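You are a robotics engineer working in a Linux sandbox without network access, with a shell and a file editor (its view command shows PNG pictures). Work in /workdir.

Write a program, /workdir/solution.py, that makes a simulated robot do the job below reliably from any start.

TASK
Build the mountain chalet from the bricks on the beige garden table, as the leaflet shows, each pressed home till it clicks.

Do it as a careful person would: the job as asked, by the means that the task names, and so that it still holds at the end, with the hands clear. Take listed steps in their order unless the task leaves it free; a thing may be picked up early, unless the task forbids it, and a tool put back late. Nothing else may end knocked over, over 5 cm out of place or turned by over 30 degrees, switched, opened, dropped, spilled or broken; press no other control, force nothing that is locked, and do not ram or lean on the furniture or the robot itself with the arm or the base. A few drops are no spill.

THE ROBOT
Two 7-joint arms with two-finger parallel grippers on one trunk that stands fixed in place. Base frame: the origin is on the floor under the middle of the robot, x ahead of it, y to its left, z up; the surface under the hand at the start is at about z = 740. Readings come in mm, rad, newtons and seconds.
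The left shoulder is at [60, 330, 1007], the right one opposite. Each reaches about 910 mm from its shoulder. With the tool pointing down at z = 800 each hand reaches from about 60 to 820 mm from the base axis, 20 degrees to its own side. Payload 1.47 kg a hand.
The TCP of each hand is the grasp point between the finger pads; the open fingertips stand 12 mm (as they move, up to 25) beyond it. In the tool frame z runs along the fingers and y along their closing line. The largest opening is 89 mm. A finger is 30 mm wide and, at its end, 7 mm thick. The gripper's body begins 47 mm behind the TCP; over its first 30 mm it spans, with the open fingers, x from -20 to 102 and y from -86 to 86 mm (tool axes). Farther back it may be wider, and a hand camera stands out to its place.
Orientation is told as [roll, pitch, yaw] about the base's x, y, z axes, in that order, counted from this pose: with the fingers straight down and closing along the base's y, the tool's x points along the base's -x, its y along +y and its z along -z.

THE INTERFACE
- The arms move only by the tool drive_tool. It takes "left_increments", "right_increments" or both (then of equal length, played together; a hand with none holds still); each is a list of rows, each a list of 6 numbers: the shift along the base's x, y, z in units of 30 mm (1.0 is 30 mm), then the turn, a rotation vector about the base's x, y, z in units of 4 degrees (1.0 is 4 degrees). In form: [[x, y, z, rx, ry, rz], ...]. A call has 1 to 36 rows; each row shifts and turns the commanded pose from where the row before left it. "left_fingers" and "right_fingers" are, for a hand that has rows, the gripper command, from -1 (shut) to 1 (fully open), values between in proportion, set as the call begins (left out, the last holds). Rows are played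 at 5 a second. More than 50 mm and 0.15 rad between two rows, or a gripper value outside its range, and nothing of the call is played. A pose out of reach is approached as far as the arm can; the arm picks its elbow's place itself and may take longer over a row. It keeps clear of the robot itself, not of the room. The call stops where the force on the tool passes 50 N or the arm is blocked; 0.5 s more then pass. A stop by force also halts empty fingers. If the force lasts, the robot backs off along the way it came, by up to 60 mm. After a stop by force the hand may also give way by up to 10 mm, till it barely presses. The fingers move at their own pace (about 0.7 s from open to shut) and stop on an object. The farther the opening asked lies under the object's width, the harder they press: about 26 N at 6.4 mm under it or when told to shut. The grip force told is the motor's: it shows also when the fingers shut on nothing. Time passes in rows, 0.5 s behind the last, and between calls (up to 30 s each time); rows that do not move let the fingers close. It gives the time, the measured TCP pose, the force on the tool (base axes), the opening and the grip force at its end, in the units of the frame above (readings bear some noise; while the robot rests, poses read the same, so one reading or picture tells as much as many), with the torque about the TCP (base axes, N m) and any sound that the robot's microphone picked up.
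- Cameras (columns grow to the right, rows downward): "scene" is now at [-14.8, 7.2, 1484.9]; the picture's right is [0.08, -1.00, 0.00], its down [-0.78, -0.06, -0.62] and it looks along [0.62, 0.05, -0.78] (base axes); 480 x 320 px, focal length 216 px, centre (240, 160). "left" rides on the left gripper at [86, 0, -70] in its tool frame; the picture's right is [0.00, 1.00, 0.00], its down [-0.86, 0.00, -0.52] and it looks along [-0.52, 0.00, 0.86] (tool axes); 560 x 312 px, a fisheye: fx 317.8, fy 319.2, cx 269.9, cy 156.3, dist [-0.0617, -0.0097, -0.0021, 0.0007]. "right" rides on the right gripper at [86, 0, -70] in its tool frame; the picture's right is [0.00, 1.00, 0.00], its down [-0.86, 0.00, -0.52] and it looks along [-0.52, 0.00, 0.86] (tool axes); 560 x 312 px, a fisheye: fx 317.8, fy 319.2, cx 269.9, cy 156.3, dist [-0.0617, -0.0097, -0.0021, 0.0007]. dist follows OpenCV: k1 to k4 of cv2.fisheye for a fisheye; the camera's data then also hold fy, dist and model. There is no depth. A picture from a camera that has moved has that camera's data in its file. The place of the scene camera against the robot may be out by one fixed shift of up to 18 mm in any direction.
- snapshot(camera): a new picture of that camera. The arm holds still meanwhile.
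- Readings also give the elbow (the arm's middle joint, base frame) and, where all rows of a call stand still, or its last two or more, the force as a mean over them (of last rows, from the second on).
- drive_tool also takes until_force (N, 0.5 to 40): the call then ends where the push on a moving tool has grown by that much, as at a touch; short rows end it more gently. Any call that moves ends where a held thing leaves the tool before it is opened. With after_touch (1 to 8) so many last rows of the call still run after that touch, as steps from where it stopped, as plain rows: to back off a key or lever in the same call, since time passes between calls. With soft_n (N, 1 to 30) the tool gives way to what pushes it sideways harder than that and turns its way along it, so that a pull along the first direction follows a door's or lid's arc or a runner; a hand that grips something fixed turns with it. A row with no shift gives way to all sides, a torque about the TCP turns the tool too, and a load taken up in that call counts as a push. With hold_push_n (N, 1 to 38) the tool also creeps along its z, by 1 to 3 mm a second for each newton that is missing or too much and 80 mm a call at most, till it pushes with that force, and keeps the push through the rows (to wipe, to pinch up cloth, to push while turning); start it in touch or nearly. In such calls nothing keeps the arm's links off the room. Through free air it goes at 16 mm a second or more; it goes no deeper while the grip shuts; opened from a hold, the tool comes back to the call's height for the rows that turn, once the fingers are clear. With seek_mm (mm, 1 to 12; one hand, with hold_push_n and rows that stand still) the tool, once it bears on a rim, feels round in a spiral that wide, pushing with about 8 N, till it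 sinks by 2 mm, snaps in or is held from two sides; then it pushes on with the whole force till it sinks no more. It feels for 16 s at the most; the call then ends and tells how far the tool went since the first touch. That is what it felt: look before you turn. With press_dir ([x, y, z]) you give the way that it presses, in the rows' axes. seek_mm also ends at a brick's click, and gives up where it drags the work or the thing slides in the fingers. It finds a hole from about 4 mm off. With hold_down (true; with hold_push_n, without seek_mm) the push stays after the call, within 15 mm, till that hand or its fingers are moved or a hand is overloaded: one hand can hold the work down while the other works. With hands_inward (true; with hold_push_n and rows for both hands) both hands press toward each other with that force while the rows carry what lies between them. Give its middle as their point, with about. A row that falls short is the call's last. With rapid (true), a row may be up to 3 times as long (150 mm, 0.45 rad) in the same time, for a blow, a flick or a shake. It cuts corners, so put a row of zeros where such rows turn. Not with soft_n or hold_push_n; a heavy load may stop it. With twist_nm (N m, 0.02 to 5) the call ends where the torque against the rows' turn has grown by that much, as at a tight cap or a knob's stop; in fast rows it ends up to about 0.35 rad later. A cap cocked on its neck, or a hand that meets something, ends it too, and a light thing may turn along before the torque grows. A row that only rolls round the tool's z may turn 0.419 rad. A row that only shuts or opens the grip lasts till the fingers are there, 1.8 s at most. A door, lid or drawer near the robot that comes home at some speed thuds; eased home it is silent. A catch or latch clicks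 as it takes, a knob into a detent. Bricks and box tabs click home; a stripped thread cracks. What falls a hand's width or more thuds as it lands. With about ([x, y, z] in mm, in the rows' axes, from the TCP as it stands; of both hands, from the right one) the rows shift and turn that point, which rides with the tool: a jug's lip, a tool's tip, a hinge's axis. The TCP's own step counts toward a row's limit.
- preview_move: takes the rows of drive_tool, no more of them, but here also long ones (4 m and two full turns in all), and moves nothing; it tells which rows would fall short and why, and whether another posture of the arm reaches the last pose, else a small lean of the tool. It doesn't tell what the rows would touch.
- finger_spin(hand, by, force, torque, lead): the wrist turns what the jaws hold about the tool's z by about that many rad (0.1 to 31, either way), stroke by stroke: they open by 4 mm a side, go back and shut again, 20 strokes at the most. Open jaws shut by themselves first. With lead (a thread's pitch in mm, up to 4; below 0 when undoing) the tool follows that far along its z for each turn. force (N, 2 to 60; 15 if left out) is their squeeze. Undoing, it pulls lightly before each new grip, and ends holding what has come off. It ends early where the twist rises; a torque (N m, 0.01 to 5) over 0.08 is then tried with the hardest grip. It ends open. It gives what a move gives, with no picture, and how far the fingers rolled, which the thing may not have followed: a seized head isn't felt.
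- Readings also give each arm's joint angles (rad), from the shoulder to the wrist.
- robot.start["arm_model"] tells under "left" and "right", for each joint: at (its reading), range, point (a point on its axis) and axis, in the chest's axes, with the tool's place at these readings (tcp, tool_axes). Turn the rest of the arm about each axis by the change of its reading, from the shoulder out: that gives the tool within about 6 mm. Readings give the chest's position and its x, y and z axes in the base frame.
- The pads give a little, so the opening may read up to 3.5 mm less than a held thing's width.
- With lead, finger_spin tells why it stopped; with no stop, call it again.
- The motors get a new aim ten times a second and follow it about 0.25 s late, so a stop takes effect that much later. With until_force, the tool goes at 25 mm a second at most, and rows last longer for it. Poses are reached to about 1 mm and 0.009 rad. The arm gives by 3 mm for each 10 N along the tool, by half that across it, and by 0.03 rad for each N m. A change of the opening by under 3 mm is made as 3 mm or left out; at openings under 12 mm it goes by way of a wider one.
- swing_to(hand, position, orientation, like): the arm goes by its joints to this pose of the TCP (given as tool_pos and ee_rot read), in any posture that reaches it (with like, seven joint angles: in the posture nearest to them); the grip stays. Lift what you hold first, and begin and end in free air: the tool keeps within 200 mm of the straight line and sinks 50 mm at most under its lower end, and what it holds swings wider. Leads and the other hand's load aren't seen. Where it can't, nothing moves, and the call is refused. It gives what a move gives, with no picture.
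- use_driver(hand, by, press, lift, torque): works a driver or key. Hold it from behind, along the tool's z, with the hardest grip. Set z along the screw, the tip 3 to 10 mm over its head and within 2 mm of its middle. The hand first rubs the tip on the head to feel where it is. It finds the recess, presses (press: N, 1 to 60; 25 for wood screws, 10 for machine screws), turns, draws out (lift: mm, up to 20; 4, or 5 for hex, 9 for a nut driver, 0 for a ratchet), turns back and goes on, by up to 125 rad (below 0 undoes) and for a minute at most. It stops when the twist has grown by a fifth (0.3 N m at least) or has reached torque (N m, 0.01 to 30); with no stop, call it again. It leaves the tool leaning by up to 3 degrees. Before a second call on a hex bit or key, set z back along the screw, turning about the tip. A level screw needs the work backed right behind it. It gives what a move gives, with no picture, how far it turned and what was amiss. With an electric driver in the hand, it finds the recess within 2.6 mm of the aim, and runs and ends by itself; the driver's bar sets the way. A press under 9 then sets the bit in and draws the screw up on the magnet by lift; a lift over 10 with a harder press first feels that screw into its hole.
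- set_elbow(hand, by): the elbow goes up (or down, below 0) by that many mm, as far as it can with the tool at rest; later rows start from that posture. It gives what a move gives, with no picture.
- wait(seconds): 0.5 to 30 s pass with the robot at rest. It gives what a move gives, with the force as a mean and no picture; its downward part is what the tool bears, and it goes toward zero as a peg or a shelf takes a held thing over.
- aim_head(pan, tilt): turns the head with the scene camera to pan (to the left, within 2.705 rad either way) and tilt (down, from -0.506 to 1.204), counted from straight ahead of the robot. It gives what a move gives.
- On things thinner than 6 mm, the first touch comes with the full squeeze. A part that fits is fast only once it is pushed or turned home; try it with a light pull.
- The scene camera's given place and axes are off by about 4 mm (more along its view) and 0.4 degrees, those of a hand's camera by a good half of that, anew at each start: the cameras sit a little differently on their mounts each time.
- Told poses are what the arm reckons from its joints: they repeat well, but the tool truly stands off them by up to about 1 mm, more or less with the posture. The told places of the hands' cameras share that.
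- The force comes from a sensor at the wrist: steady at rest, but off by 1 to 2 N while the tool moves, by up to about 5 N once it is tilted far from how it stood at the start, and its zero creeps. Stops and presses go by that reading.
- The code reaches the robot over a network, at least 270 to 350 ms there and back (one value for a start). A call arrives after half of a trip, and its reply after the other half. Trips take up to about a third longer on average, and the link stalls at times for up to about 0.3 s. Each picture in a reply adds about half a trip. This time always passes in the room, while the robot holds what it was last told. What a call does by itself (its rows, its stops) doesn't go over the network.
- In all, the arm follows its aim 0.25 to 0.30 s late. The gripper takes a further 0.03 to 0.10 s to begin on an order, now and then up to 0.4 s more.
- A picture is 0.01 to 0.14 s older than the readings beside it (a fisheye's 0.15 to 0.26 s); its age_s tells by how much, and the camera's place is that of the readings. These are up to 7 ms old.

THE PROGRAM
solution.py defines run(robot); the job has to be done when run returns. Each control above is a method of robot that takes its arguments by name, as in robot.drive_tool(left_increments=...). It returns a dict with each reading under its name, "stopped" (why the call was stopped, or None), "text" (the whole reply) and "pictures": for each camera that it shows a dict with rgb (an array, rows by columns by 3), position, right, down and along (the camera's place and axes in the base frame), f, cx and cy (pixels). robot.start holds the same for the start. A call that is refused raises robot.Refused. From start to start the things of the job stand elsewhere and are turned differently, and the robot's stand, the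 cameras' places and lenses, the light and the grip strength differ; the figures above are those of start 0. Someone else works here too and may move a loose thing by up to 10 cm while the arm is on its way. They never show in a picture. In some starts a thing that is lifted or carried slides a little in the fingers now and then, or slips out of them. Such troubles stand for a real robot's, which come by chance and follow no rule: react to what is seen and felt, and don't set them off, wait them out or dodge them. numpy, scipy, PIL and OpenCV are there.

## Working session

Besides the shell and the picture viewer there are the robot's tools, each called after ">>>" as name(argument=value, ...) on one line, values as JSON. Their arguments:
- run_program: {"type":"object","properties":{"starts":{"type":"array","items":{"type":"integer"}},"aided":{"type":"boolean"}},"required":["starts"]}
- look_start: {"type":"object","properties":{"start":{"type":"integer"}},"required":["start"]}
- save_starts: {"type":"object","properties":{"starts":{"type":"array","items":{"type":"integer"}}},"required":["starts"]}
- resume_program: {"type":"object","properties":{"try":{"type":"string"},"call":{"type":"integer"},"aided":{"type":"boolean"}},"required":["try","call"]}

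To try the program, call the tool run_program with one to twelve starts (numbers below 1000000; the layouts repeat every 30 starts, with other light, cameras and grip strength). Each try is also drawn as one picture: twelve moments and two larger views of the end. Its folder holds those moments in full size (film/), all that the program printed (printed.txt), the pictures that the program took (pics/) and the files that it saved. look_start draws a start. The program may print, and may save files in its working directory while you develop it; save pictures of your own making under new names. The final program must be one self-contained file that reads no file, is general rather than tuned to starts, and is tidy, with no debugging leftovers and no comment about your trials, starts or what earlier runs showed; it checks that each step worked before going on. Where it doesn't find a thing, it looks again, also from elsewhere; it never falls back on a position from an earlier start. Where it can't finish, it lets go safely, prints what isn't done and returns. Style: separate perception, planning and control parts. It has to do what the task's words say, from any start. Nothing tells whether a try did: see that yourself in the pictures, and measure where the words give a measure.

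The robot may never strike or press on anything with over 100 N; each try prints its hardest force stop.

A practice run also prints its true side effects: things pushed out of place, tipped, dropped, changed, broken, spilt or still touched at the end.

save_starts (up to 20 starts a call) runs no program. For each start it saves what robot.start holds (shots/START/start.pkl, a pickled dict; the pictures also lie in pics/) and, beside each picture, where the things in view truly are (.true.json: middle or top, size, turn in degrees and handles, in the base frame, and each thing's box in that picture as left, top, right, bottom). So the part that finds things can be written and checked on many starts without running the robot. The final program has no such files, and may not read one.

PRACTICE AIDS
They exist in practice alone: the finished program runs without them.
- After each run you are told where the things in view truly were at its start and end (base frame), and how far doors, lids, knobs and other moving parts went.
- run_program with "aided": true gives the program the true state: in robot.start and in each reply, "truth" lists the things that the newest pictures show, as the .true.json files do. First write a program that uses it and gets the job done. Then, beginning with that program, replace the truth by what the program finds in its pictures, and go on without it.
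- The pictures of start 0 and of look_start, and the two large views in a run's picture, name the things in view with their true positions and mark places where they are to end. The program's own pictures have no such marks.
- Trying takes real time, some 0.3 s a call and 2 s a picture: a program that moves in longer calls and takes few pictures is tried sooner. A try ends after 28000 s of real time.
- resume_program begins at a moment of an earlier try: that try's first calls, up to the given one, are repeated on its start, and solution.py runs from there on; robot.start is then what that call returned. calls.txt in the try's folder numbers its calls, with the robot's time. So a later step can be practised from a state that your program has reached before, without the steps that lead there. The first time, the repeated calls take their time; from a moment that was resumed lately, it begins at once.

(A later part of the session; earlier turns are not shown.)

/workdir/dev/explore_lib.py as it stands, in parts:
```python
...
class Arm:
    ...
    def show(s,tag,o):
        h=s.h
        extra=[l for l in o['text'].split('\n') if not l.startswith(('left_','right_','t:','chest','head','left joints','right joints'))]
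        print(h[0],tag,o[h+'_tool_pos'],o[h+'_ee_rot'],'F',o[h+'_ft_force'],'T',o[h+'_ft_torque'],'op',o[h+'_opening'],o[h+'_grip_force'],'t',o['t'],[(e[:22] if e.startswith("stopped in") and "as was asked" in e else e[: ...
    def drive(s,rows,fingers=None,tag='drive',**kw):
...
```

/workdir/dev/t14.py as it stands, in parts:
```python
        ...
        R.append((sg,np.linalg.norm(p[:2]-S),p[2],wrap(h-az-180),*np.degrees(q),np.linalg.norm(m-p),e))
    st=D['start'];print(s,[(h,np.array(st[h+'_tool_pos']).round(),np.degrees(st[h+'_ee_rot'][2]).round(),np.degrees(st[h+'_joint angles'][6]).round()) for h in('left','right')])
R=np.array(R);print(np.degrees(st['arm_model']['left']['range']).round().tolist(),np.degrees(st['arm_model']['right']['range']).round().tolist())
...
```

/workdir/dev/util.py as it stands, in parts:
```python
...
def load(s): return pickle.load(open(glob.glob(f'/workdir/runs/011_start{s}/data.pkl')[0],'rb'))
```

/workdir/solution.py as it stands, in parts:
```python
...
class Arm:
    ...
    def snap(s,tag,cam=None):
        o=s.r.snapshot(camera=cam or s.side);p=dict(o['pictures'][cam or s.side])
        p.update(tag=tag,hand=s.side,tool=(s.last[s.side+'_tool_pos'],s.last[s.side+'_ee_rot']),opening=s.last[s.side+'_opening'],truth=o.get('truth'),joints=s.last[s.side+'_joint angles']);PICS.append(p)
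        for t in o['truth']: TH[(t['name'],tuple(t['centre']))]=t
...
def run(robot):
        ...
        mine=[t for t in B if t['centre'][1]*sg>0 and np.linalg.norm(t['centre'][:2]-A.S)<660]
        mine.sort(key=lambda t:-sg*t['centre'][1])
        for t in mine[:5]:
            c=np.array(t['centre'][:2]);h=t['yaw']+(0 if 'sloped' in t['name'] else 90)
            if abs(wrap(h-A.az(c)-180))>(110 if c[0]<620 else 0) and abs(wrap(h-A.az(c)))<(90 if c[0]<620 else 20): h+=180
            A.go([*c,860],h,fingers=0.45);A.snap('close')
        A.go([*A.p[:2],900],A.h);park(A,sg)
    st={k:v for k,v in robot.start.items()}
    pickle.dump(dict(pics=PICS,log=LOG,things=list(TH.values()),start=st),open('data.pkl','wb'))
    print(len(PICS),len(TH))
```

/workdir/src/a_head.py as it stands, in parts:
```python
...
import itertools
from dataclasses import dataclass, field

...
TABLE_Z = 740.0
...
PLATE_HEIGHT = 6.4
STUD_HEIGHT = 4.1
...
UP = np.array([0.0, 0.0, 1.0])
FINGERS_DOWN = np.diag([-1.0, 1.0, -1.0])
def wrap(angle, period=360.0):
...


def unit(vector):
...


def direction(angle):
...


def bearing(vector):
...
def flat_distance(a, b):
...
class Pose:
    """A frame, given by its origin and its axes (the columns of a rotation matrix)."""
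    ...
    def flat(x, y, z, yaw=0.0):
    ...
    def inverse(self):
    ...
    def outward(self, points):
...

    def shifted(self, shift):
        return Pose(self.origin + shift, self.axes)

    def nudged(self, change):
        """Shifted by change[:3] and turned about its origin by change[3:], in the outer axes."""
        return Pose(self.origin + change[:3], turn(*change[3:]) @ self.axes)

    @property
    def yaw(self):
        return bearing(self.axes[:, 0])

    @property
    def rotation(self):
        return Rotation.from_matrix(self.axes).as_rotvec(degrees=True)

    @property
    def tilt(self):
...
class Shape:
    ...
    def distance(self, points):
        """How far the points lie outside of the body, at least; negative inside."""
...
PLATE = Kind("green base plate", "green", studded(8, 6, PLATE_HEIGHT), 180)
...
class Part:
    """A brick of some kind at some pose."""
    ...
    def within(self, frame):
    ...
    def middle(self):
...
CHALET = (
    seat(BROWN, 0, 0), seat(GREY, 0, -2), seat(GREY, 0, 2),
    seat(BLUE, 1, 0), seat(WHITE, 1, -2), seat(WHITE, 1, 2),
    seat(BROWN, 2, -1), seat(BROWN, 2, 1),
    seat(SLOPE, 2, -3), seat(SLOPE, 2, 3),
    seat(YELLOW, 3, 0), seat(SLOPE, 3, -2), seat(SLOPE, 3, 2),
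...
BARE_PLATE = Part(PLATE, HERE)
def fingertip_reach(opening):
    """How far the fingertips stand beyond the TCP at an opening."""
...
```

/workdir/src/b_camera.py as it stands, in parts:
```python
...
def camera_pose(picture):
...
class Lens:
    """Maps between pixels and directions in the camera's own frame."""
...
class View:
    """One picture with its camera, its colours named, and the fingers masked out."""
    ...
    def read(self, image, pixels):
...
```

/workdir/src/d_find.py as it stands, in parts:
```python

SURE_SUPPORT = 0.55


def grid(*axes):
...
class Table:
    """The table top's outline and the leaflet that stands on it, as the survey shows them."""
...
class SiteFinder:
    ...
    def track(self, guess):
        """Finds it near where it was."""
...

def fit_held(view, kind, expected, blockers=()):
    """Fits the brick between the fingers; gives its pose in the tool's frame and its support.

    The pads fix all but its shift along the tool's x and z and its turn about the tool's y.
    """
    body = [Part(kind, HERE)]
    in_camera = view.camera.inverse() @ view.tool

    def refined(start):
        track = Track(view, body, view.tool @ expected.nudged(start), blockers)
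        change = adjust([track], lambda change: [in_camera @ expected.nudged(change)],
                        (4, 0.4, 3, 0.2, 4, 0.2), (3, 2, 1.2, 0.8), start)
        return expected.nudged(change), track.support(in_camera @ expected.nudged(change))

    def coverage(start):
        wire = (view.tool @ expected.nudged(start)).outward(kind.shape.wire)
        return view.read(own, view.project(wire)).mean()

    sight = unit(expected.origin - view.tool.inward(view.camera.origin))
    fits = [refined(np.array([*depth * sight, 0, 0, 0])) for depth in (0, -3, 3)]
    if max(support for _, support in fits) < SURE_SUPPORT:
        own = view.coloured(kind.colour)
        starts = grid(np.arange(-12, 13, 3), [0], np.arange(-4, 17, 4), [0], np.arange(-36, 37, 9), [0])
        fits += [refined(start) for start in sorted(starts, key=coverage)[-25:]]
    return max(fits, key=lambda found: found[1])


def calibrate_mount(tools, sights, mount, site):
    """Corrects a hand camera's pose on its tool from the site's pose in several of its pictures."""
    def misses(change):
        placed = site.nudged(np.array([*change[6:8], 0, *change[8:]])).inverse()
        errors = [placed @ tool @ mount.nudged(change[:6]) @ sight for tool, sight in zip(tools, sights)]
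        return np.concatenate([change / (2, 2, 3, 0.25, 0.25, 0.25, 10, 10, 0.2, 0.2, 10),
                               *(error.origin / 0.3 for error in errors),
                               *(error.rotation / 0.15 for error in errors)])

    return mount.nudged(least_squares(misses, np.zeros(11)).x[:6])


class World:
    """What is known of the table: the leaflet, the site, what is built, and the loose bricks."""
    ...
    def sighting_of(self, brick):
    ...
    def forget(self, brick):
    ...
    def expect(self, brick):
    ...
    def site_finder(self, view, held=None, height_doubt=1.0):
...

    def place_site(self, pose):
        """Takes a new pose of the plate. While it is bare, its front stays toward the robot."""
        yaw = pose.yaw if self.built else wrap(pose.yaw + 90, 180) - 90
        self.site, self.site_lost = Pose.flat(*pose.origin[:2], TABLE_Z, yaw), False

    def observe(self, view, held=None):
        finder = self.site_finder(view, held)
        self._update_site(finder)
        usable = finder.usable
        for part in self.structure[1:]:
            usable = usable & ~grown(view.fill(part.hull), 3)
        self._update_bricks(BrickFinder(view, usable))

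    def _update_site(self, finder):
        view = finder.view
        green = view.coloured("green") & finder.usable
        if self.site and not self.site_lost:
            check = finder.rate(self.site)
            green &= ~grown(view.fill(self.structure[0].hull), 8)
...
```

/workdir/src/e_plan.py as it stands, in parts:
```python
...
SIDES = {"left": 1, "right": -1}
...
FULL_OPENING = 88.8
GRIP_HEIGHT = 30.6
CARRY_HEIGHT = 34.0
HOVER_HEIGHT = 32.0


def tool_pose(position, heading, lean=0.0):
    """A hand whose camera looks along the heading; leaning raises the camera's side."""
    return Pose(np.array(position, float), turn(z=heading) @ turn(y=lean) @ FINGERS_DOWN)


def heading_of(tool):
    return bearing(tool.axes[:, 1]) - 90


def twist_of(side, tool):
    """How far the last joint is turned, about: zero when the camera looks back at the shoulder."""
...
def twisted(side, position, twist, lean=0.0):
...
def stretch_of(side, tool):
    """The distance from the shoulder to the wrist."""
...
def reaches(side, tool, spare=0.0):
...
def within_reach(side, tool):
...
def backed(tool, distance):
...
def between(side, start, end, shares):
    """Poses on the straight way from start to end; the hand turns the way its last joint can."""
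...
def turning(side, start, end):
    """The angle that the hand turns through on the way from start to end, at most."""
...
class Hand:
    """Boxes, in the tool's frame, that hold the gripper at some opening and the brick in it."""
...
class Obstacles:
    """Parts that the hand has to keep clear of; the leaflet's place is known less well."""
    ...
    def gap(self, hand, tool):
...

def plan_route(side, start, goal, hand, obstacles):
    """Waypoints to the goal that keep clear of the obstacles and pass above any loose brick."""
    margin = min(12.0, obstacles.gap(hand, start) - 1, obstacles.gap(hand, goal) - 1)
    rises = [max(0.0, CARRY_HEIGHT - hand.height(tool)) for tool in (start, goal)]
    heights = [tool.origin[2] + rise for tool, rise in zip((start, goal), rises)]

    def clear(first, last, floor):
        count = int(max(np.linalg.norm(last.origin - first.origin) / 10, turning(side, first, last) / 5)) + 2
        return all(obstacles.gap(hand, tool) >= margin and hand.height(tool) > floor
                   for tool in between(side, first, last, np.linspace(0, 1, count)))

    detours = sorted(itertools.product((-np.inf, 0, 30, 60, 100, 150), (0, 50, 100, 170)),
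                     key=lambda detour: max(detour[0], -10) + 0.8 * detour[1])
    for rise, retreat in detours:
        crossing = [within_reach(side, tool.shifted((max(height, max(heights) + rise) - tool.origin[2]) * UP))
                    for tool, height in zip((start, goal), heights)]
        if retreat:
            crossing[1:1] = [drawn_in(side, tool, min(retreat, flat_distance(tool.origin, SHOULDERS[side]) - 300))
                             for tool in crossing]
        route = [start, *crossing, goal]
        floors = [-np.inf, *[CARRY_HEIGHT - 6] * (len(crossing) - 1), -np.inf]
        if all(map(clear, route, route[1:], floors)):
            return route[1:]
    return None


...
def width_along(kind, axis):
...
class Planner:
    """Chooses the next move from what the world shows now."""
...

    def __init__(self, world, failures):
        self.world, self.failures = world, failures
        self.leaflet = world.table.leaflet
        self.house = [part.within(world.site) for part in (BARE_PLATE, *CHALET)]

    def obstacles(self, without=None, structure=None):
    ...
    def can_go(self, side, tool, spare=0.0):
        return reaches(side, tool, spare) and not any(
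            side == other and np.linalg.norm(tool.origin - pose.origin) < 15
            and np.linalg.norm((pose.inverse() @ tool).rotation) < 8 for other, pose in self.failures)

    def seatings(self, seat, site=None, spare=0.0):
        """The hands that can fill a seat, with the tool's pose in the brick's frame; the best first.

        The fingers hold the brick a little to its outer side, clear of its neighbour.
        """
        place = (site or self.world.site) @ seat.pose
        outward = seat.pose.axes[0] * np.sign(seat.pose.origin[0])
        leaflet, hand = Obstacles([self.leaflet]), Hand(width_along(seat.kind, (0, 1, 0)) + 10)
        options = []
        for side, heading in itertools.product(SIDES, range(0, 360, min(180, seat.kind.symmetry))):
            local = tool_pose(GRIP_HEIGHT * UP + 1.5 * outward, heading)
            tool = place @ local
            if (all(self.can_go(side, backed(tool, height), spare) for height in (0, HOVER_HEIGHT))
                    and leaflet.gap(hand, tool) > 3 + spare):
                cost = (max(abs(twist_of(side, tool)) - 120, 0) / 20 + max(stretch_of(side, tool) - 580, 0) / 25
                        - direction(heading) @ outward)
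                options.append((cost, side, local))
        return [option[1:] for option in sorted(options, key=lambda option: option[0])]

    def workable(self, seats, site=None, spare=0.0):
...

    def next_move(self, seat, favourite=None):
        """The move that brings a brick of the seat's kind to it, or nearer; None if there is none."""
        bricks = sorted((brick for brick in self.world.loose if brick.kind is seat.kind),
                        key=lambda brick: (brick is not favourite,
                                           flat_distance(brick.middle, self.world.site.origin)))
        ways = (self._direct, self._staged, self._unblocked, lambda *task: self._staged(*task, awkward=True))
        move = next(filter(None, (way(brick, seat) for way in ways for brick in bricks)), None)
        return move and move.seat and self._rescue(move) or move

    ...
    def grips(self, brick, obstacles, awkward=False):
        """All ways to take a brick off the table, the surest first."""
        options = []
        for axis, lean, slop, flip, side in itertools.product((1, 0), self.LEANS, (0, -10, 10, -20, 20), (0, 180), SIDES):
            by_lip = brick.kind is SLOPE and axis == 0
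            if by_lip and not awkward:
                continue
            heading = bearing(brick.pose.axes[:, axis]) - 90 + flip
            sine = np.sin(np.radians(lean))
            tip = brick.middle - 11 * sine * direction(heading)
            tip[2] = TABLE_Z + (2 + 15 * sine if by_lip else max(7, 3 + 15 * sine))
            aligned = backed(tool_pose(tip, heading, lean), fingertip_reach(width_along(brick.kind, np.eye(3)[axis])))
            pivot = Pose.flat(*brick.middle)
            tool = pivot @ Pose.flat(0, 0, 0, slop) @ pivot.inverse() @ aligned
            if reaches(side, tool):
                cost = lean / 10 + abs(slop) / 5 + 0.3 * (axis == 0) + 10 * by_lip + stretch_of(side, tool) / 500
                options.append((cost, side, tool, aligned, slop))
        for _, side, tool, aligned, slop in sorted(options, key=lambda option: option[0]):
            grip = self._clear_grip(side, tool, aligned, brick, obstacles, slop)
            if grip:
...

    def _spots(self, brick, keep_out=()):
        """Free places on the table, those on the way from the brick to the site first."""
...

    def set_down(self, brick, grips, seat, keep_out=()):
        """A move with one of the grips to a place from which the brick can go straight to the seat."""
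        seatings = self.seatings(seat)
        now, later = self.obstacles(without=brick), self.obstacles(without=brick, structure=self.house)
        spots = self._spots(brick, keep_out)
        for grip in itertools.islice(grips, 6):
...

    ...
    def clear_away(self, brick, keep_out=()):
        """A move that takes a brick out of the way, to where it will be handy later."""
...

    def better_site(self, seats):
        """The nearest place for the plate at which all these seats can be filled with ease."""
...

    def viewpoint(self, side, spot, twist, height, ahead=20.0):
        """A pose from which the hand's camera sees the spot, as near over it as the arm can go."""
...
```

```bash
cd /workdir && cat >> src/b_camera.py <<'E'


class HandCamera:
    """Makes views of a hand camera's pictures, with what has been learnt of its mount."""

    def __init__(self, picture, tool):
        self.lens = Lens(picture)
        self.told_mount = self.mount = tool.inverse() @ camera_pose(picture)
        self.table_colour = None

    def view(self, picture, opening):
        tool = camera_pose(picture) @ self.told_mount.inverse()
        return View(picture, self.lens, tool @ self.mount, tool, opening, self.table_colour)


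E
cat > src/f_control.py <<'E'


# ---------------------------------------------------------------------------------------------
# Control
# ---------------------------------------------------------------------------------------------

STILL = np.zeros(6)
LEVEL = np.array([1.0, 1.0, 0.0])


class Trouble(Exception):
    """A step did not go as planned: the job has to look again and plan anew."""


class Arm:
    """Moves one arm. Each move is counted from the measured pose, so that errors do not add up."""
    ROW_UNITS = np.repeat([30.0, 4.0], 3)
    MOST_ROWS = 36
    TURN_PER_ROW = 7.0
    FAST, SLOW = 38.0, 9.0
    SAG_OUTWARD = 0.25

    def __init__(self, robot, side):
        self.robot, self.side, self.reading = robot, side, robot.start
        self.heard_click = False

    def _read(self, name):
        return np.array(self.reading[f"{self.side}_{name}"], float)

    @property
    def tool(self):
        return Pose(self._read("tool_pos"), Rotation.from_euler("xyz", self._read("ee_rot")).as_matrix() @ FINGERS_DOWN)

    @property
    def opening(self):
        return float(self._read("opening"))

    @property
    def lift(self):
        """The upward force on the tool."""
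        return self._read("ft_force")[2]

    def _drive(self, steps, opening=None, **options):
        """Plays the steps as rows; gives the reason if the robot stopped them."""
        rows = (np.array(steps) / self.ROW_UNITS).tolist()
        if opening is not None:
            options[f"{self.side}_fingers"] = float(np.clip(2 * opening / FULL_OPENING - 1, -1, 1))
        for first in range(0, len(rows), self.MOST_ROWS):
            options[f"{self.side}_increments"] = rows[first:first + self.MOST_ROWS]
            self.reading = self.robot.drive_tool(**options)
            self.heard_click |= "heard: click" in self.reading["text"]
            if self.reading["stopped"]:
                break
        return self.reading["stopped"]

    def _steps(self, start, end, pace):
        """Steps of about pace mm from one pose to another, with a soft start and end."""
        size = max(np.linalg.norm(end.origin - start.origin) / pace, turning(self.side, start, end) / self.TURN_PER_ROW)
        lengths = [0, 0.5, *[1.0] * int(size), 0.5] if size > 0.3 else [0, 1]
        poses = list(between(self.side, start, end, np.cumsum(lengths) / sum(lengths)))
        return [a.step_to(b) for a, b in zip(poses, poses[1:])]

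    def follow(self, route, opening=None, pace=FAST, **options):
        """Goes through the poses of the route and checks that it has come to the last."""
        steps = []
        for start, end in zip([self.tool, *route], route):
            if not start.near(end, 0.1, 0.1):
                steps += [*self._steps(start, end, pace), STILL]
        stopped = self._drive([*steps, STILL], opening, **options)
        if stopped or not self.tool.near(route[-1], 6, 3):
            raise Trouble(f"the {self.side} arm did not get there: {stopped or 'out of reach'}")

    def unwind(self):
        """Turns the last joint away from the end of its range."""
        way = -np.sign(self._read("joint angles")[6]) * SIDES[self.side]
        self._drive([np.array([0, 0, 0, 0, 0, way * self.TURN_PER_ROW])] * 6)

    def set_fingers(self, opening):
        self._drive([STILL] * 3, opening)

    def settle(self, goal, tolerance=0.3):
        """Takes up the small error that a move leaves."""
        for _ in range(4):
            if self.tool.near(goal, tolerance, 0.4):
                break
            self._drive([self.tool.step_to(goal), STILL])

    def touch(self, goal, force):
        """Goes straight toward the goal till it feels the force; gives how far it fell short."""
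        self._drive(self._steps(self.tool, goal, 5.0), until_force=force)
        return float(np.linalg.norm(self.tool.origin - goal.origin))

    def press(self, lowest, hardest):
        """Pushes straight down, step by step, till something clicks; then takes the load off.

        It gives up at the lowest height or at the hardest force. The arm sags outward under
        load, so each step under load also draws it in.
        """
        start, idle, ordered = self.tool, self.lift, np.zeros(3)
        inward = -direction(bearing(start.origin - SHOULDERS[self.side]))
        self.heard_click = False
        while not self.heard_click and self.tool.origin[2] > lowest and self.lift - idle < hardest and ordered[2] > -50:
            step = LEVEL * (start.origin - self.tool.origin)
            step += 3.5 * (self.SAG_OUTWARD * inward - UP) if self.lift - idle > 1.5 else -1.5 * UP
            if self._drive([np.append(step, np.zeros(3)), STILL]):
                return self.heard_click
            ordered += step
        self._drive([np.append(self.tool.origin - start.origin - ordered, np.zeros(3)) / 2] * 2 + [STILL])
        return self.heard_click

    def drag(self, shift, force):
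        """Bears down on what the fingertips touch and draws it along."""
        sideways = self._steps(self.tool, self.tool.shifted(shift), 4.0)
        down = np.array([0, 0, -force / 1.4, 0, 0, 0])
        stopped = self._drive([down / 2, down / 2, STILL, *sideways, STILL, -down, STILL])
        if stopped:
            raise Trouble(f"the plate would not slide: {stopped}")
E
python - <<'E'
import re
p='/workdir/src/a_head.py';s=open(p).read()
s=s.replace('''    @property
    def yaw(self):''','''    def step_to(self, other):
        """The change by which it has to be nudged to become the other."""
        return np.append(other.origin - self.origin, Pose(other.origin, other.axes @ self.axes.T).rotation)

    def near(self, other, distance, angle):
        return bool((np.linalg.norm(self.step_to(other).reshape(2, 3), axis=1) < (distance, angle)).all())

    @property
    def yaw(self):''')
open(p,'w').write(s)
E
python - <<'E'
import json
o=[]
for i in range(30):
    t=json.load(open(f'/workdir/shots/{i}/pics/000_scene.true.json'))['things']
    p=[x for x in t if 'plate' in x['name']]
    o.append((i,*(p[0]['centre'][:2] if p else [None]*2),p[0]['yaw'] if p else None,len(t)))
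print(o)
E
```

```text
[(0, 604.0, -111.0, 97.0, 16), (1, 553.0, -91.0, -103.0, 16), (2, 639.0, -41.0, 100.0, 16), (3, 505.0, -211.0, -126.0, 16), (4, 522.0, -9.0, -157.0, 16), (5, 633.0, 57.0, 160.0, 16), (6, 695.0, 4.0, 58.0, 16), (7, 719.0, 129.0, -94.0, 16), (8, 518.0, -104.0, 84.0, 16), (9, 652.0, -95.0, -101.0, 16), (10, 634.0, 167.0, 130.0, 16), (11, 639.0, -30.0, -12.0, 16), (12, 619.0, 119.0, -88.0, 16), (13, 634.0, -18.0, 9.0, 16), (14, 602.0, 88.0, -2.0, 16), (15, 677.0, 64.0, 1.0, 16), (16, 655.0, 21.0, 145.0, 16), (17, 670.0, 147.0, 1.0, 16), (18, 605.0, -15.0, -156.0, 16), (19, 642.0, -84.0, -1.0, 16), (20, 518.0, 38.0, -145.0, 16), (21, 574.0, -20.0, -131.0, 16), (22, 585.0, -91.0, 82.0, 16), (23, 669.0, 69.0, -88.0, 16), (24, 727.0, 18.0, -70.0, 16), (25, 673.0, 56.0, 180.0, 16), (26, 688.0, 125.0, 87.0, 16), (27, 500.0, -147.0, -151.0, 16), (28, 584.0, 148.0, 86.0, 16), (29, 698.0, -24.0, 66.0, 16)]
```

```bash
cd /workdir && python - <<'E'
p='/workdir/src/d_find.py';s=open(p).read()
old=s[s.index('    def place_site(self, pose):'):s.index('    def observe(self')]
new='''    def place_site(self, pose):
        """Takes a new pose of the plate. A bare one looks alike from both sides and keeps its front."""
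        former = self.site.yaw if self.site else -90.0
        yaw = pose.yaw if self.built else former + wrap(pose.yaw - former, 180)
        self.site, self.site_lost = Pose.flat(*pose.origin[:2], TABLE_Z, yaw), False

    def locate_site(self, view, held=None, height_doubt=1.0):
        """Measures the site's pose in a close view; None if the view does not show it exactly."""
        finder = self.site_finder(view, held, height_doubt)
        fit = finder.track(self.site)
        if not fit.exact:
            fit = finder.search()
        if not (fit and fit.likely):
            return None
        self.place_site(fit.pose)
        return fit.pose @ Pose.flat(0, 0, 0, self.site.yaw - fit.pose.yaw) if fit.exact else None

'''
s=s.replace(old,new)
open(p,'w').write(s)

p='/workdir/src/e_plan.py';s=open(p).read()
s=s.replace("GRIP_HEIGHT = 30.6\n","FINGERTIP_HEIGHT = 7.0\n")
s=s.replace('''        self.house = [part.within(world.site) for part in (BARE_PLATE, *CHALET)]
''','')
s=s.replace('''        leaflet, hand = Obstacles([self.leaflet]), Hand(width_along(seat.kind, (0, 1, 0)) + 10)
''','''        width = width_along(seat.kind, (0, 1, 0))
        hand = Hand(width + RELEASE_ROOM)
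''')
s=s.replace("local = tool_pose(GRIP_HEIGHT * UP + 1.5 * outward, heading)","local = tool_pose((FINGERTIP_HEIGHT + fingertip_reach(width)) * UP + 1.5 * outward, heading)")
s=s.replace("and leaflet.gap(hand, tool) > 3 + spare):","and self.only_leaflet.gap(hand, tool) > 3 + spare):")
s=s.replace('''        self.leaflet = world.table.leaflet
''','''        self.leaflet = world.table.leaflet
        self.only_leaflet = Obstacles([self.leaflet])
''')
s=s.replace("max(7, 3 + 15 * sine)","max(FINGERTIP_HEIGHT, 3 + 15 * sine)")
s=s.replace('''        now, later = self.obstacles(without=brick), self.obstacles(without=brick, structure=self.house)
''','''        house = [part.within(self.world.site) for part in (BARE_PLATE, *CHALET)]
        now, later = self.obstacles(without=brick), self.obstacles(without=brick, structure=house)
''')
s=s.replace("HOVER_HEIGHT = 32.0\n","HOVER_HEIGHT = 32.0\nRELEASE_ROOM = 10.0\n")
s=s.replace('''    def viewpoint(self''','''    def put_away(self, grip, tool):
        """Where a hand can lay down the brick that it holds, near to where it is."""
        brick = grip.held.within(tool)
        obstacles, hand = self.obstacles(), Hand(grip.opening, grip.held)
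        resting = Pose.flat(*brick.middle[:2], TABLE_Z).inverse() @ grip.tool
        for spot, yaw in itertools.product(self._spots(brick), sorted(range(-180, 180, 30), key=abs)):
            release = Pose.flat(*spot, yaw) @ resting
            if self.can_go(grip.side, release, 20) and obstacles.gap(hand, release) > 10:
                return release
        return None

    def drag_hold(self, shift):
        """A hand and its pose with shut fingers on the site, from which it can draw the site along."""
        hand, site = Hand(0.0), self.world.site
        spots = [(x, y, PLATE_HEIGHT) for x in range(-48, 49, 16) for y in range(-32, 33, 16)]
        spots += [seat.pose.outward(seat.kind.shape.studs.mean(0)) for seat in self.world.built[:3]]
        spots = site.outward(spots) + (STUD_HEIGHT + fingertip_reach(0)) * UP
        obstacles = Obstacles([self.leaflet, *self.world.structure])
        ahead = site.origin + 30 * unit(shift)
        for spot in sorted(spots, key=lambda spot: flat_distance(spot, ahead)):
            for side, twist in itertools.product(sorted(SIDES, key=lambda side: -SIDES[side] * spot[1]),
                                                 (-120, 120, -80, 80, -40, 40, 0)):
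                tool = twisted(side, spot, twist)
                if (all(self.can_go(side, pose, 2) for pose in (backed(tool, 20), tool.shifted(shift)))
                        and obstacles.gap(hand, backed(tool, 6)) > 5):
                    return side, tool
        return None

    def in_the_way(self, target):
        """The loose bricks that the plate would meet on its way to the target."""
        site = self.world.site
        poses = [site.shifted(share * (target.origin - site.origin)) for share in (0.25, 0.5, 0.75, 1)]
        return [brick for brick in self.world.loose
                if any(PLATE.shape.distance(pose.inward(brick.hull)).min() < 6 for pose in poses)]

    def lookouts(self, spot):
        """Hands and poses to search from: first near the spot, then all over the table."""
        near = [(spot, twist, 150) for twist in (-140, 100)]
        far = [(np.array([x, y]), twist, 170) for twist in (-150, 110) for y in range(-500, 501, 200) for x in (520, 740)]
        for number, (place, twist, height) in enumerate(near + far):
            if number == len(near):
                yield from SURVEY
            side = "left" if place[1] > 0 else "right"
            tool = self.viewpoint(side, place, SIDES[side] * twist, height)
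            if tool:
                yield side, tool

    def viewpoint(self''')
s=s.replace('''def heading_of(tool):''','''PARKED = {side: tool_pose((300, 480 * sign, 1000), 85 * sign) for side, sign in SIDES.items()}
SURVEY = [(side, tool_pose((x, y * sign, 1030), heading * sign, -14))
          for side, sign in SIDES.items() for x, y, heading in ((410, 110, 0), (390, 370, 35))]


def heading_of(tool):''')
open(p,'w').write(s)
E
cat > src/g_job.py <<'E'


# ---------------------------------------------------------------------------------------------
# The job
# ---------------------------------------------------------------------------------------------


class Impossible(Exception):
    """The job cannot be finished."""


class Builder:
    """Builds the chalet seat by seat, and looks again before and after each step."""
    STEPS_PER_SEAT = 30
    LOOK_DISTANCE = 80.0
    LAST_LOOK_HEIGHT = 7.0

    def __init__(self, robot):
        self.robot = robot
        self.arms = {side: Arm(robot, side) for side in SIDES}
        self.cameras = {side: HandCamera(robot.start["pictures"][side], arm.tool) for side, arm in self.arms.items()}
        self.arm = None
        self.grip = None
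        self.view = None
        self.world = None
        self.planner = None
        self.wanted = None

    # Looking

    def snapshot(self, camera):
        return self.robot.snapshot(camera=camera)["pictures"][camera]

    def look(self):
        self.view = self.cameras[self.arm.side].view(self.snapshot(self.arm.side), self.arm.opening)
        return self.view

    def survey(self):
        """Looks over the whole table, and learns how the hands' cameras sit from the plate."""
        for side, arm in self.arms.items():
            arm.unwind()
            self.park(arm)
        scene = self.snapshot("scene")
        pictures = []
        for side, tool in SURVEY:
            self.use(side).follow([tool], FULL_OPENING)
            pictures.append((self.cameras[side], self.snapshot(side)))
        views = [camera.view(picture, FULL_OPENING) for camera, picture in pictures]
        for (camera, _), view in zip(pictures[::-1], views[::-1]):
            camera.table_colour = view.table_colour
        self.world = World(Table([View(scene, Lens(scene), camera_pose(scene)), *views]))
        self.planner = Planner(self.world)
        for view in views:
            self.world.observe(view)
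        for side in reversed(SIDES):
            self.calibrate(side)
        site, self.world.sightings = self.world.site, []
        for camera, picture in pictures:
            self.world.observe(camera.view(picture, FULL_OPENING))
        self.world.place_site(site)

    def calibrate(self, side):
        camera, tools, sights = self.cameras[side], [], []
        for twist in (-135, -70, 70, 135, 100, 0, -100):
            if self.world.site_lost:
                self.search(lambda: not self.world.site_lost)
            former = self.world.site
            tool = self.planner.viewpoint(side, former.origin, SIDES[side] * twist, 95)
            if not (tool and self.try_travel(side, tool, FULL_OPENING)):
                continue
            pose = self.world.locate_site(self.look(), height_doubt=4.0)
            if not self.world.site.near(former, 14, 3):
                tools, sights = [], []
            if pose:
                tools.append(self.view.tool)
                sights.append(self.view.camera.inverse() @ pose)
            else:
                self.world.observe(self.view)
            if len(sights) == 4:
                break
        if sights:
            camera.mount = calibrate_mount(tools, sights, camera.mount, self.world.site)
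            self.world.place_site(tools[-1] @ camera.mount @ sights[-1])

    def search(self, found, missing="the base plate"):
        """Looks from one place after another till something is found."""
        spot = self.wanted.middle if self.wanted else self.arm.tool.origin
        for side, tool in self.planner.lookouts(spot):
            if self.try_travel(side, tool, FULL_OPENING):
                self.world.observe(self.look())
                if found():
                    return
        raise Impossible(f"{missing} is nowhere to be seen or reached")

    # Moving

    def park(self, arm):
        goal = PARKED[arm.side]
        route = self.planner and plan_route(arm.side, arm.tool, goal, Hand(arm.opening), self.planner.obstacles())
        arm.follow(route or [within_reach(arm.side, arm.tool.shifted((goal.origin[2] - arm.tool.origin[2]) * UP)), goal])

    def use(self, side):
        """Gives the arm of this side, with the other one out of its way."""
        if self.arm and self.arm.side != side:
            self.park(self.arm)
        self.arm = self.arms[side]
        return self.arm

    def travel(self, side, goal, opening=None):
        arm = self.use(side)
        hand = Hand(max(arm.opening, opening or 0), self.grip and self.grip.held)
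        route = plan_route(side, arm.tool, goal, hand, self.planner.obstacles())
        try:
            if not route:
                raise Trouble("there is no free way")
            self.view = None
            arm.follow(route, opening)
        except Trouble:
            self.check_grip()
            self.planner.failures.append((side, goal))
            raise
        self.check_grip()

    def try_travel(self, side, goal, opening):
        try:
            self.travel(side, goal, opening)
        except Trouble as trouble:
            print(trouble)
            return False
        return True

    def withdraw(self, distance=HOVER_HEIGHT):
        self.view = None
        self.arm.follow([within_reach(self.arm.side, backed(self.arm.tool, distance))], pace=Arm.SLOW)

    # Handling bricks

    def check_grip(self):
        if self.grip and self.arm.opening < self.grip.width - 5:
            self.wanted, self.grip = self.grip.held.within(self.arm.tool), None
            raise Trouble("the brick has slipped out of the fingers")

    def pick(self, move):
        grip = move.grip
        self.travel(grip.side, within_reach(grip.side, backed(grip.tool, 32)), grip.opening)
        self.world.forget(move.brick)
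        if self.arm.touch(grip.tool, 6.0) > 4:
            raise Trouble("the fingers met something before they were round the brick")
        self.arm.set_fingers(0.0)
        if abs(self.arm.opening - grip.width) > 3 + 0.6 * abs(grip.slop):
            raise Trouble("the fingers did not shut on the brick")
        self.grip = grip

    def let_go(self, opening):
        self.grip = None
        self.arm.set_fingers(opening)

    def set_down(self, release):
        grip = self.grip
        self.travel(grip.side, within_reach(grip.side, release.shifted(18 * UP)))
        self.arm.touch(release.shifted(-3 * UP), 3.5)
        self.check_grip()
        self.wanted = grip.held.within(release)
        self.world.expect(self.wanted)
        self.let_go(grip.opening)
        self.withdraw()

    def measure(self, seat):
        """Looks at the brick in the hand and at the site; gives the tool's pose with the brick home."""
        view = self.look()
        kind, expected = self.grip.held.kind, self.grip.held.pose
        pose, support = fit_held(view, kind, expected, self.world.structure)
        if support < HELD_SUPPORT:
            raise Trouble("the brick in the hand cannot be made out")
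        self.grip = replace(self.grip, held=Part(kind, pose))
        site = self.world.locate_site(view, self.grip.held.within(view.tool))
        if not site:
            self.world.site_lost = True
            raise Trouble("the plate is not where it was")
        home = self.world.site.shifted((site.origin[2] - TABLE_Z) * UP) @ seat.pose @ pose.inverse()
        return self.arm.tool.nudged(view.tool.step_to(home))

    def align(self, seat, home):
        """Brings the brick to just above the studs of its seat, coming in clear of its neighbour."""
        side = self.arm.side
        for _ in range(4):
            aside = 3.5 * np.sign(seat.pose.origin[0]) * self.world.site.axes[:, 0]
            self.travel(side, home.shifted(aside + HOVER_HEIGHT * UP))
            former, home = home, self.measure(seat)
            if not self.planner.can_go(side, home):
                raise Trouble("the seat is out of this hand's reach")
            if home.near(former, 15, 10):
                break
        above = home.shifted(self.LAST_LOOK_HEIGHT * UP)
        self.arm.follow([home.shifted(aside + (HOVER_HEIGHT - 3) * UP), above.shifted(aside), above], pace=Arm.SLOW)
        self.check_grip()
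        return self.measure(seat)

    def press_on(self, seat, home):
        """Presses the brick in the hand onto its seat; tells whether it has clicked or at least caught."""
        self.arm.settle(home.shifted((STUD_HEIGHT + 1.2) * UP))
        return self.arm.press(home.origin[2] - 1.0, 35.0)

    def press_from_above(self, seat):
        """Presses with the fingertips on the studs of a brick that has caught but is not home."""
        width = width_along(seat.kind, (0, 1, 0)) - 23
        place = self.world.site @ seat.pose
        top = place.outward(seat.kind.shape.studs.mean(0)) + (STUD_HEIGHT + fingertip_reach(width)) * UP
        heading = place.yaw + 90 * round((heading_of(self.arm.tool) - place.yaw) / 90)
        home = tool_pose(top, heading)
        self.arm.set_fingers(width)
        self.arm.follow([home.shifted(6 * UP)], pace=Arm.SLOW)
        self.arm.settle(home.shifted(5 * UP), 0.6)
        return self.arm.press(home.origin[2] - 3.0, 42.0)

    def fill(self, seat, home):
        home = self.align(seat, home)
        clicked = False
        for _ in range(4):
            clicked = self.press_on(seat, home)
            if clicked:
                break
            home = self.measure(seat)
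            if self.arm.tool.near(home.shifted(3 * UP), 1.0, 2):
                break
        else:
            raise Trouble("the brick does not catch on the studs")
        self.let_go(self.grip.width + RELEASE_ROOM)
        self.withdraw()
        self.world.built.append(seat)
        self.world.locate_site(self.look())
        if not clicked:
            clicked = self.press_from_above(seat)
            self.withdraw(15)
        if not clicked:
            raise Impossible("a brick does not click")

    def carry_out(self, move):
        """Does the move if its brick has just been seen from near by; else it has that look first."""
        sighting, grip = self.world.sighting_of(move.brick), move.grip
        self.wanted = move.brick
        if not (sighting.view and sighting.view is self.view and self.arm.side == grip.side and sighting.doubt < 330):
            self.travel(grip.side, within_reach(grip.side, backed(grip.tool, self.LOOK_DISTANCE)), FULL_OPENING)
            self.world.observe(self.look())
            return
        self.pick(move)
        if move.seat:
            self.fill(move.seat, move.release)
            self.wanted = None
        else:
            self.set_down(move.release)

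    def draw_site_nearer(self, target):
        site = self.world.site
        for brick in self.planner.in_the_way(target):
            move = self.planner.clear_away(brick, np.linspace(site.origin, target.origin, 4))
            if move:
                return self.carry_out(move)
        shift = target.origin - site.origin
        shift = 1.25 * shift * min(1, 50 / np.linalg.norm(shift))
        hold = self.planner.drag_hold(shift)
        if not hold:
            raise Impossible("the base plate is out of reach")
        side, tool = hold
        self.travel(side, backed(tool, 20), 0.0)
        if self.arm.touch(backed(tool, -3), 2.5) < 7:
            self.arm.drag(shift, 5.0)
        self.withdraw(15)
        self.travel(side, self.planner.viewpoint(side, target.origin, twist_of(side, tool), 120), FULL_OPENING)
        self.world.site_lost = not self.world.locate_site(self.look())
        self.world.observe(self.view)

    def advance(self):
        """Takes the next step toward filling the next seat."""
        world, planner = self.world, self.planner
        seats = CHALET[len(world.built):]
        if world.site_lost:
            return self.search(lambda: not world.site_lost)
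        if not (planner.workable(seats, spare=4) or world.built and planner.workable(seats[:1])):
            target = planner.better_site(seats)
            if target:
                return self.draw_site_nearer(target)
        move = planner.next_move(seats[0], self.wanted)
        if move:
            return self.carry_out(move)
        return self.search(lambda: planner.next_move(seats[0]), f"a {seats[0].kind.name}")

    def recover(self):
        """Leaves the hand empty and clear of everything, and looks at what is there now."""
        try:
            if not self.grip:
                self.arm.set_fingers(min(self.arm.opening + RELEASE_ROOM, FULL_OPENING))
            self.withdraw()
            if self.grip:
                self.set_down(self.planner.put_away(self.grip, self.arm.tool))
            self.world.observe(self.look())
        except Trouble as trouble:
            print(trouble)

    def build(self):
        self.survey()
        for seat in CHALET:
            for _ in range(self.STEPS_PER_SEAT):
                try:
                    self.advance()
                except Trouble as trouble:
                    print(f"{seat.kind.name}: {trouble}")
                    self.recover()
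                if seat in self.world.built:
                    break
            else:
                raise Impossible(f"the next {seat.kind.name} could not be set in")


def run(robot):
    builder = Builder(robot)
    try:
        builder.build()
        print("The chalet is built.")
    except Impossible as reason:
        print(f"Not done: {reason}.")
    builder.park(builder.arm)
E
python - <<'E'
p='/workdir/src/e_plan.py';s=open(p).read()
s=s.replace('''    def __init__(self, world, failures):
        self.world, self.failures = world, failures
''','''    def __init__(self, world):
        self.world = world
        self.failures = []
''')
s=s.replace('''        return reaches(side, tool, spare) and not any(
            side == other and np.linalg.norm(tool.origin - pose.origin) < 15
            and np.linalg.norm((pose.inverse() @ tool).rotation) < 8 for other, pose in self.failures)
''','''        return reaches(side, tool, spare) and not any(
            side == other and flat_distance(tool.origin, pose.origin) < 15 and tool.near(pose, 90, 8)
            for other, pose in self.failures)
''')
s=s.replace('''        bricks = sorted((brick for brick in self.world.loose if brick.kind is seat.kind),
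                        key=lambda brick: (brick is not favourite,
                                           flat_distance(brick.middle, self.world.site.origin)))
''','''        def rank(brick):
            favoured = favourite and flat_distance(brick.middle, favourite.middle) < 25
            return 0 if favoured else flat_distance(brick.middle, self.world.site.origin)

        bricks = sorted((brick for brick in self.world.loose if brick.kind is seat.kind), key=rank)
''')
open(p,'w').write(s)
p='/workdir/src/a_head.py';s=open(p).read()
s=s.replace("from dataclasses import dataclass, field","from dataclasses import dataclass, replace")
open(p,'w').write(s)
p='/workdir/src/d_find.py';s=open(p).read()
s=s.replace("SURE_SUPPORT = 0.55\n","SURE_SUPPORT = 0.55\nHELD_SUPPORT = 0.4\n")
open(p,'w').write(s)
E
cat > dev/build.py <<'E'
import sys,glob
src=''.join(open(f).read() for f in sorted(glob.glob('/workdir/src/[a-z]_*.py')))
if 'dev' in sys.argv: src+='\n\n'+open('/workdir/dev/debug.py').read()
open('/workdir/solution.py','w').write(src)
compile(src,'solution.py','exec')
print(len(src.splitlines()),'lines')
E
cat > dev/debug.py <<'E'
# ---- dev only: logging wrappers ----
import time as _time, pickle as _pickle, traceback as _tb
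np.set_printoptions(precision=2, suppress=True, linewidth=200)
_LOG = open("log.txt", "w"); _PICS = []; _B = [None]; _T0 = _time.time(); _STAT = {}
def _log(*a):
    print(*a, file=_LOG); _LOG.flush()
_print = print
def print(*a, **k):
    if "file" not in k: _log("PRINT", *a)
    _print(*a, **k)
def _ps(p): return "None" if p is None else f"{p.origin.round(1)} y{p.yaw:.1f}"
def _ts(side, p): return f"{side[0]} {p.origin.round(1)} h{heading_of(p):.0f} tw{twist_of(side,p):.0f} ln{180-p.tilt:.0f} st{stretch_of(side,p):.0f}"
def _wrap(owner, name, after=None, before=None):
    f = owner[name] if isinstance(owner, dict) else getattr(owner, name)
    def g(*a, **k):
        if before: before(*a, **k)
        t = _time.process_time(); r = f(*a, **k); dt = _time.process_time() - t
        _STAT[name] = _STAT.get(name, 0) + dt
        if after: after(r, dt, *a, **k)
        return r
    if isinstance(owner, dict): owner[name] = g
    else: setattr(owner, name, g)
def _drv(r, dt, s, steps, opening=None, **k):
    R = s.reading; st = np.sum(steps, 0); _STAT["calls"] = _STAT.get("calls", 0) + 1
    extra = [l for l in R["text"].split("\n") if any(w in l for w in ("heard", "short", "stopped", "left the"))]
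    _log(f"    t{R['t']:.0f} n{len(steps)} d{st[:3].round(1)} -> {_ts(s.side, s.tool)} F{np.array(R[s.side+'_ft_force'])} op{s.opening} q7={np.degrees(R[s.side+'_joint angles'][6]):.0f}", k.get("until_force", ""), extra or "")
_wrap(Arm, "_drive", _drv)
def _snap(r, dt, s, cam):
    arm = s.arms.get(cam)
    _PICS.append(dict(r, hand=cam, opening=arm and arm.opening, mount=arm and (s.cameras[cam].mount.origin, s.cameras[cam].mount.axes), built=len(s.world.built) if s.world else 0,
                      site=s.world and s.world.site and (s.world.site.origin, s.world.site.yaw), held=s.grip and (s.grip.held.kind.name, s.grip.held.pose.origin, s.grip.held.pose.axes)))
    _log(f"  PIC {len(_PICS)-1} {cam}")
_wrap(Builder, "snapshot", _snap)
_wrap(SiteFinder, "track", lambda r, dt, s, g: _log(f"  track {_ps(r.pose)} tilt{r.pose.tilt:.2f} sup{r.support:.2f} agr{r.agreement:.2f} shown{r.shown:.2f} moved{g.step_to(r.pose)[[0,1,2,5]]} {dt:.1f}s"))
_wrap(SiteFinder, "search", lambda r, dt, s: _log(f"  search {_ps(r.pose)} sup{r.support:.2f} agr{r.agreement:.2f} shown{r.shown:.2f} {dt:.1f}s" if r else "  search none"))
_wrap(globals(), "fit_held", lambda r, dt, v, k, e, b=(): _log(f"  held d{e.step_to(r[0])} sup{r[1]:.2f} {dt:.1f}s"))
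_wrap(globals(), "calibrate_mount", lambda r, dt, t, s, m, site: _log(f"  calib n{len(t)} {m.step_to(r)}", np.array([site.step_to(a @ r @ b)[[0,1,2,5]] for a, b in zip(t, s)]).round(1).tolist()))
_wrap(globals(), "plan_route", lambda r, dt, side, a, b, *x: _log(f"  route {_ts(side,b)} n{r and len(r)} {dt:.1f}s"))
_wrap(World, "observe", lambda r, dt, s, v, *a: _log(f"  observe {dt:.1f}s n{len(s.sightings)} lost{s.site_lost} new:", [f"{q.part.kind.name.split()[0]}{q.part.pose.origin[:2].round().astype(int).tolist()}{'' if q.part.upright else 'T'} m{q.merit:.2f} d{q.doubt:.0f}" for q in s.sightings if q.view is v]))
def _mv(r, dt, s, seat, *a):
    if r: _log(f"MOVE {r.brick.kind.name} {_ps(r.brick.pose)} grip {_ts(r.grip.side, r.grip.tool)} op{r.grip.opening:.0f} slop{r.grip.slop} -> {'seat %d' % CHALET.index(r.seat) if r.seat else 'stage'} {_ts(r.grip.side, r.release)} {dt:.1f}s")
    else: _log(f"MOVE none for {seat.kind.name} {dt:.1f}s", [f"{q.kind.name}{q.pose.origin[:2].round()}" for q in s.world.loose])
_wrap(Planner, "next_move", _mv)
_wrap(Planner, "better_site", lambda r, dt, s, x: _log(f"BETTER {_ps(s.world.site)} -> {_ps(r)} {dt:.1f}s"))
def _meas(r, dt, s, seat):
    e = r.step_to(s.arm.tool); ax = s.world.site.axes
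    _log(f"  MEAS seat{CHALET.index(seat)} err uvz{(e[:3] @ ax)} rot{e[3:] @ ax}")
_wrap(Builder, "measure", _meas)
def _prs(r, dt, s, lo, hard):
    _log(f"  PRESS click={r} z-lowest {s.tool.origin[2]-lo:.1f}"); _STAT["press%s" % r] = _STAT.get("press%s" % r, 0) + 1
_wrap(Arm, "press", _prs)
for _n in ("pick", "set_down", "fill", "press_from_above", "recover", "draw_site_nearer", "search", "calibrate"):
    _wrap(Builder, _n, before=lambda *a, _n=_n, **k: (_log("==", _n), _STAT.__setitem__("n_" + _n, _STAT.get("n_" + _n, 0) + 1)))
_wrap(Builder, "__init__", lambda r, dt, s, robot: _B.__setitem__(0, s))
_run = run
def run(robot):
    try: _run(robot)
    except Exception: print(_tb.format_exc()[-1500:])
    b = _B[0]
    _pickle.dump(dict(pics=_PICS, start={k: v for k, v in robot.start.items()}, leaflet=b.world and (b.world.table.leaflet.pose.origin, b.world.table.leaflet.pose.yaw)), open("data.pkl", "wb"))
    print(f"built {len(b.world.built) if b.world else 0} pics {len(_PICS)} real {_time.time()-_T0:.0f}s cpu {_time.process_time():.0f}s", {k: v for k, v in _STAT.items() if isinstance(v, int)})
E
python dev/build.py dev
```

```text
1838 lines
```

>>> run_program(starts=[0])

```text
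start 0: the program ran to its end; ended at 953 s after 469 calls; force stops 0; side effects: none; picture: runs/012_start0/film.png
truly, at the start (base frame, mm): green base plate middle [604.0, -111.0, 745.0], turned 97.0 degrees; grey two-by-three brick middle [581.0, 401.0, 752.0], turned 31.0 degrees; brown two-by-three brick middle [450.0, 43.0, 752.0], turned -89.0 degrees; grey two-by-three brick middle [525.0, 155.0, 752.0], turned 139.0 degrees; white two-by-three brick middle [555.0, 476.0, 752.0], turned -164.0 degrees; blue two-by-three brick middle [451.0, -311.0, 752.0], turned 43.0 degrees; white two-by-three brick middle [676.0, 196.0, 752.0], turned -126.0 degrees; brown two-by-three brick middle [692.0, 304.0, 752.0], turned 30.0 degrees; brown two-by-three brick middle [441.0, -239.0, 752.0], turned 164.0 degrees; red two-by-three sloped brick middle [725.0, -265.0, 752.0], turned 173.0 degrees; red two-by-three sloped brick middle [628.0, 330.0, 752.0], turned -166.0 degrees; yellow two-by-three brick middle [456.0, -146.0, 752.0], turned 154.0 degrees; red two-by-three sloped brick middle [472.0, 289.0, 752.0], turned -69.0 degrees; red two-by-three sloped brick middle [809.0, 322.0, 752.0], turned -143.0 degrees; red two-by-three sloped brick middle [544.0, 51.0, 752.0], turned 79.0 degrees; red two-by-three sloped brick middle [633.0, 109.0, 752.0], turned 158.0 degrees
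truly, at the end (base frame, mm): green base plate middle [602.0, -105.0, 745.0], turned 97.0 degrees; grey two-by-three brick middle [614.0, -136.0, 758.0], turned 7.0 degrees; grey two-by-three brick middle [606.0, -72.0, 758.0], turned 7.0 degrees; blue two-by-three brick middle [610.0, -104.0, 777.0], turned -173.0 degrees; white two-by-three brick middle [606.0, -72.0, 777.0], turned 7.0 degrees; brown two-by-three brick middle [610.0, -104.0, 758.0], turned -173.0 degrees; red two-by-three sloped brick middle [616.0, -152.0, 797.0], turned -83.0 degrees; red two-by-three sloped brick middle [608.0, -88.0, 835.0], turned 97.0 degrees; red two-by-three sloped brick middle [614.0, -136.0, 816.0], turned -83.0 degrees; red two-by-three sloped brick middle [612.0, -120.0, 835.0], turned -83.0 degrees; red two-by-three sloped brick middle [604.0, -56.0, 796.0], turned 97.0 degrees; red two-by-three sloped brick middle [606.0, -72.0, 816.0], turned 97.0 degrees; grey two-by-two brick middle [618.0, -103.0, 854.0], turned -83.0 degrees
grey brick: the right arm did not get there: out of reach
the right arm did not get there: out of reach
The chalet is built.
built 16 pics 84 real 3065s cpu 32s {'calls': 380, 'n_calibrate': 2, 'n_search': 1, 'n_pick': 21, 'n_fill': 16, 'pressTrue': 16, 'n_recover': 1, 'n_set_down': 5}
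```

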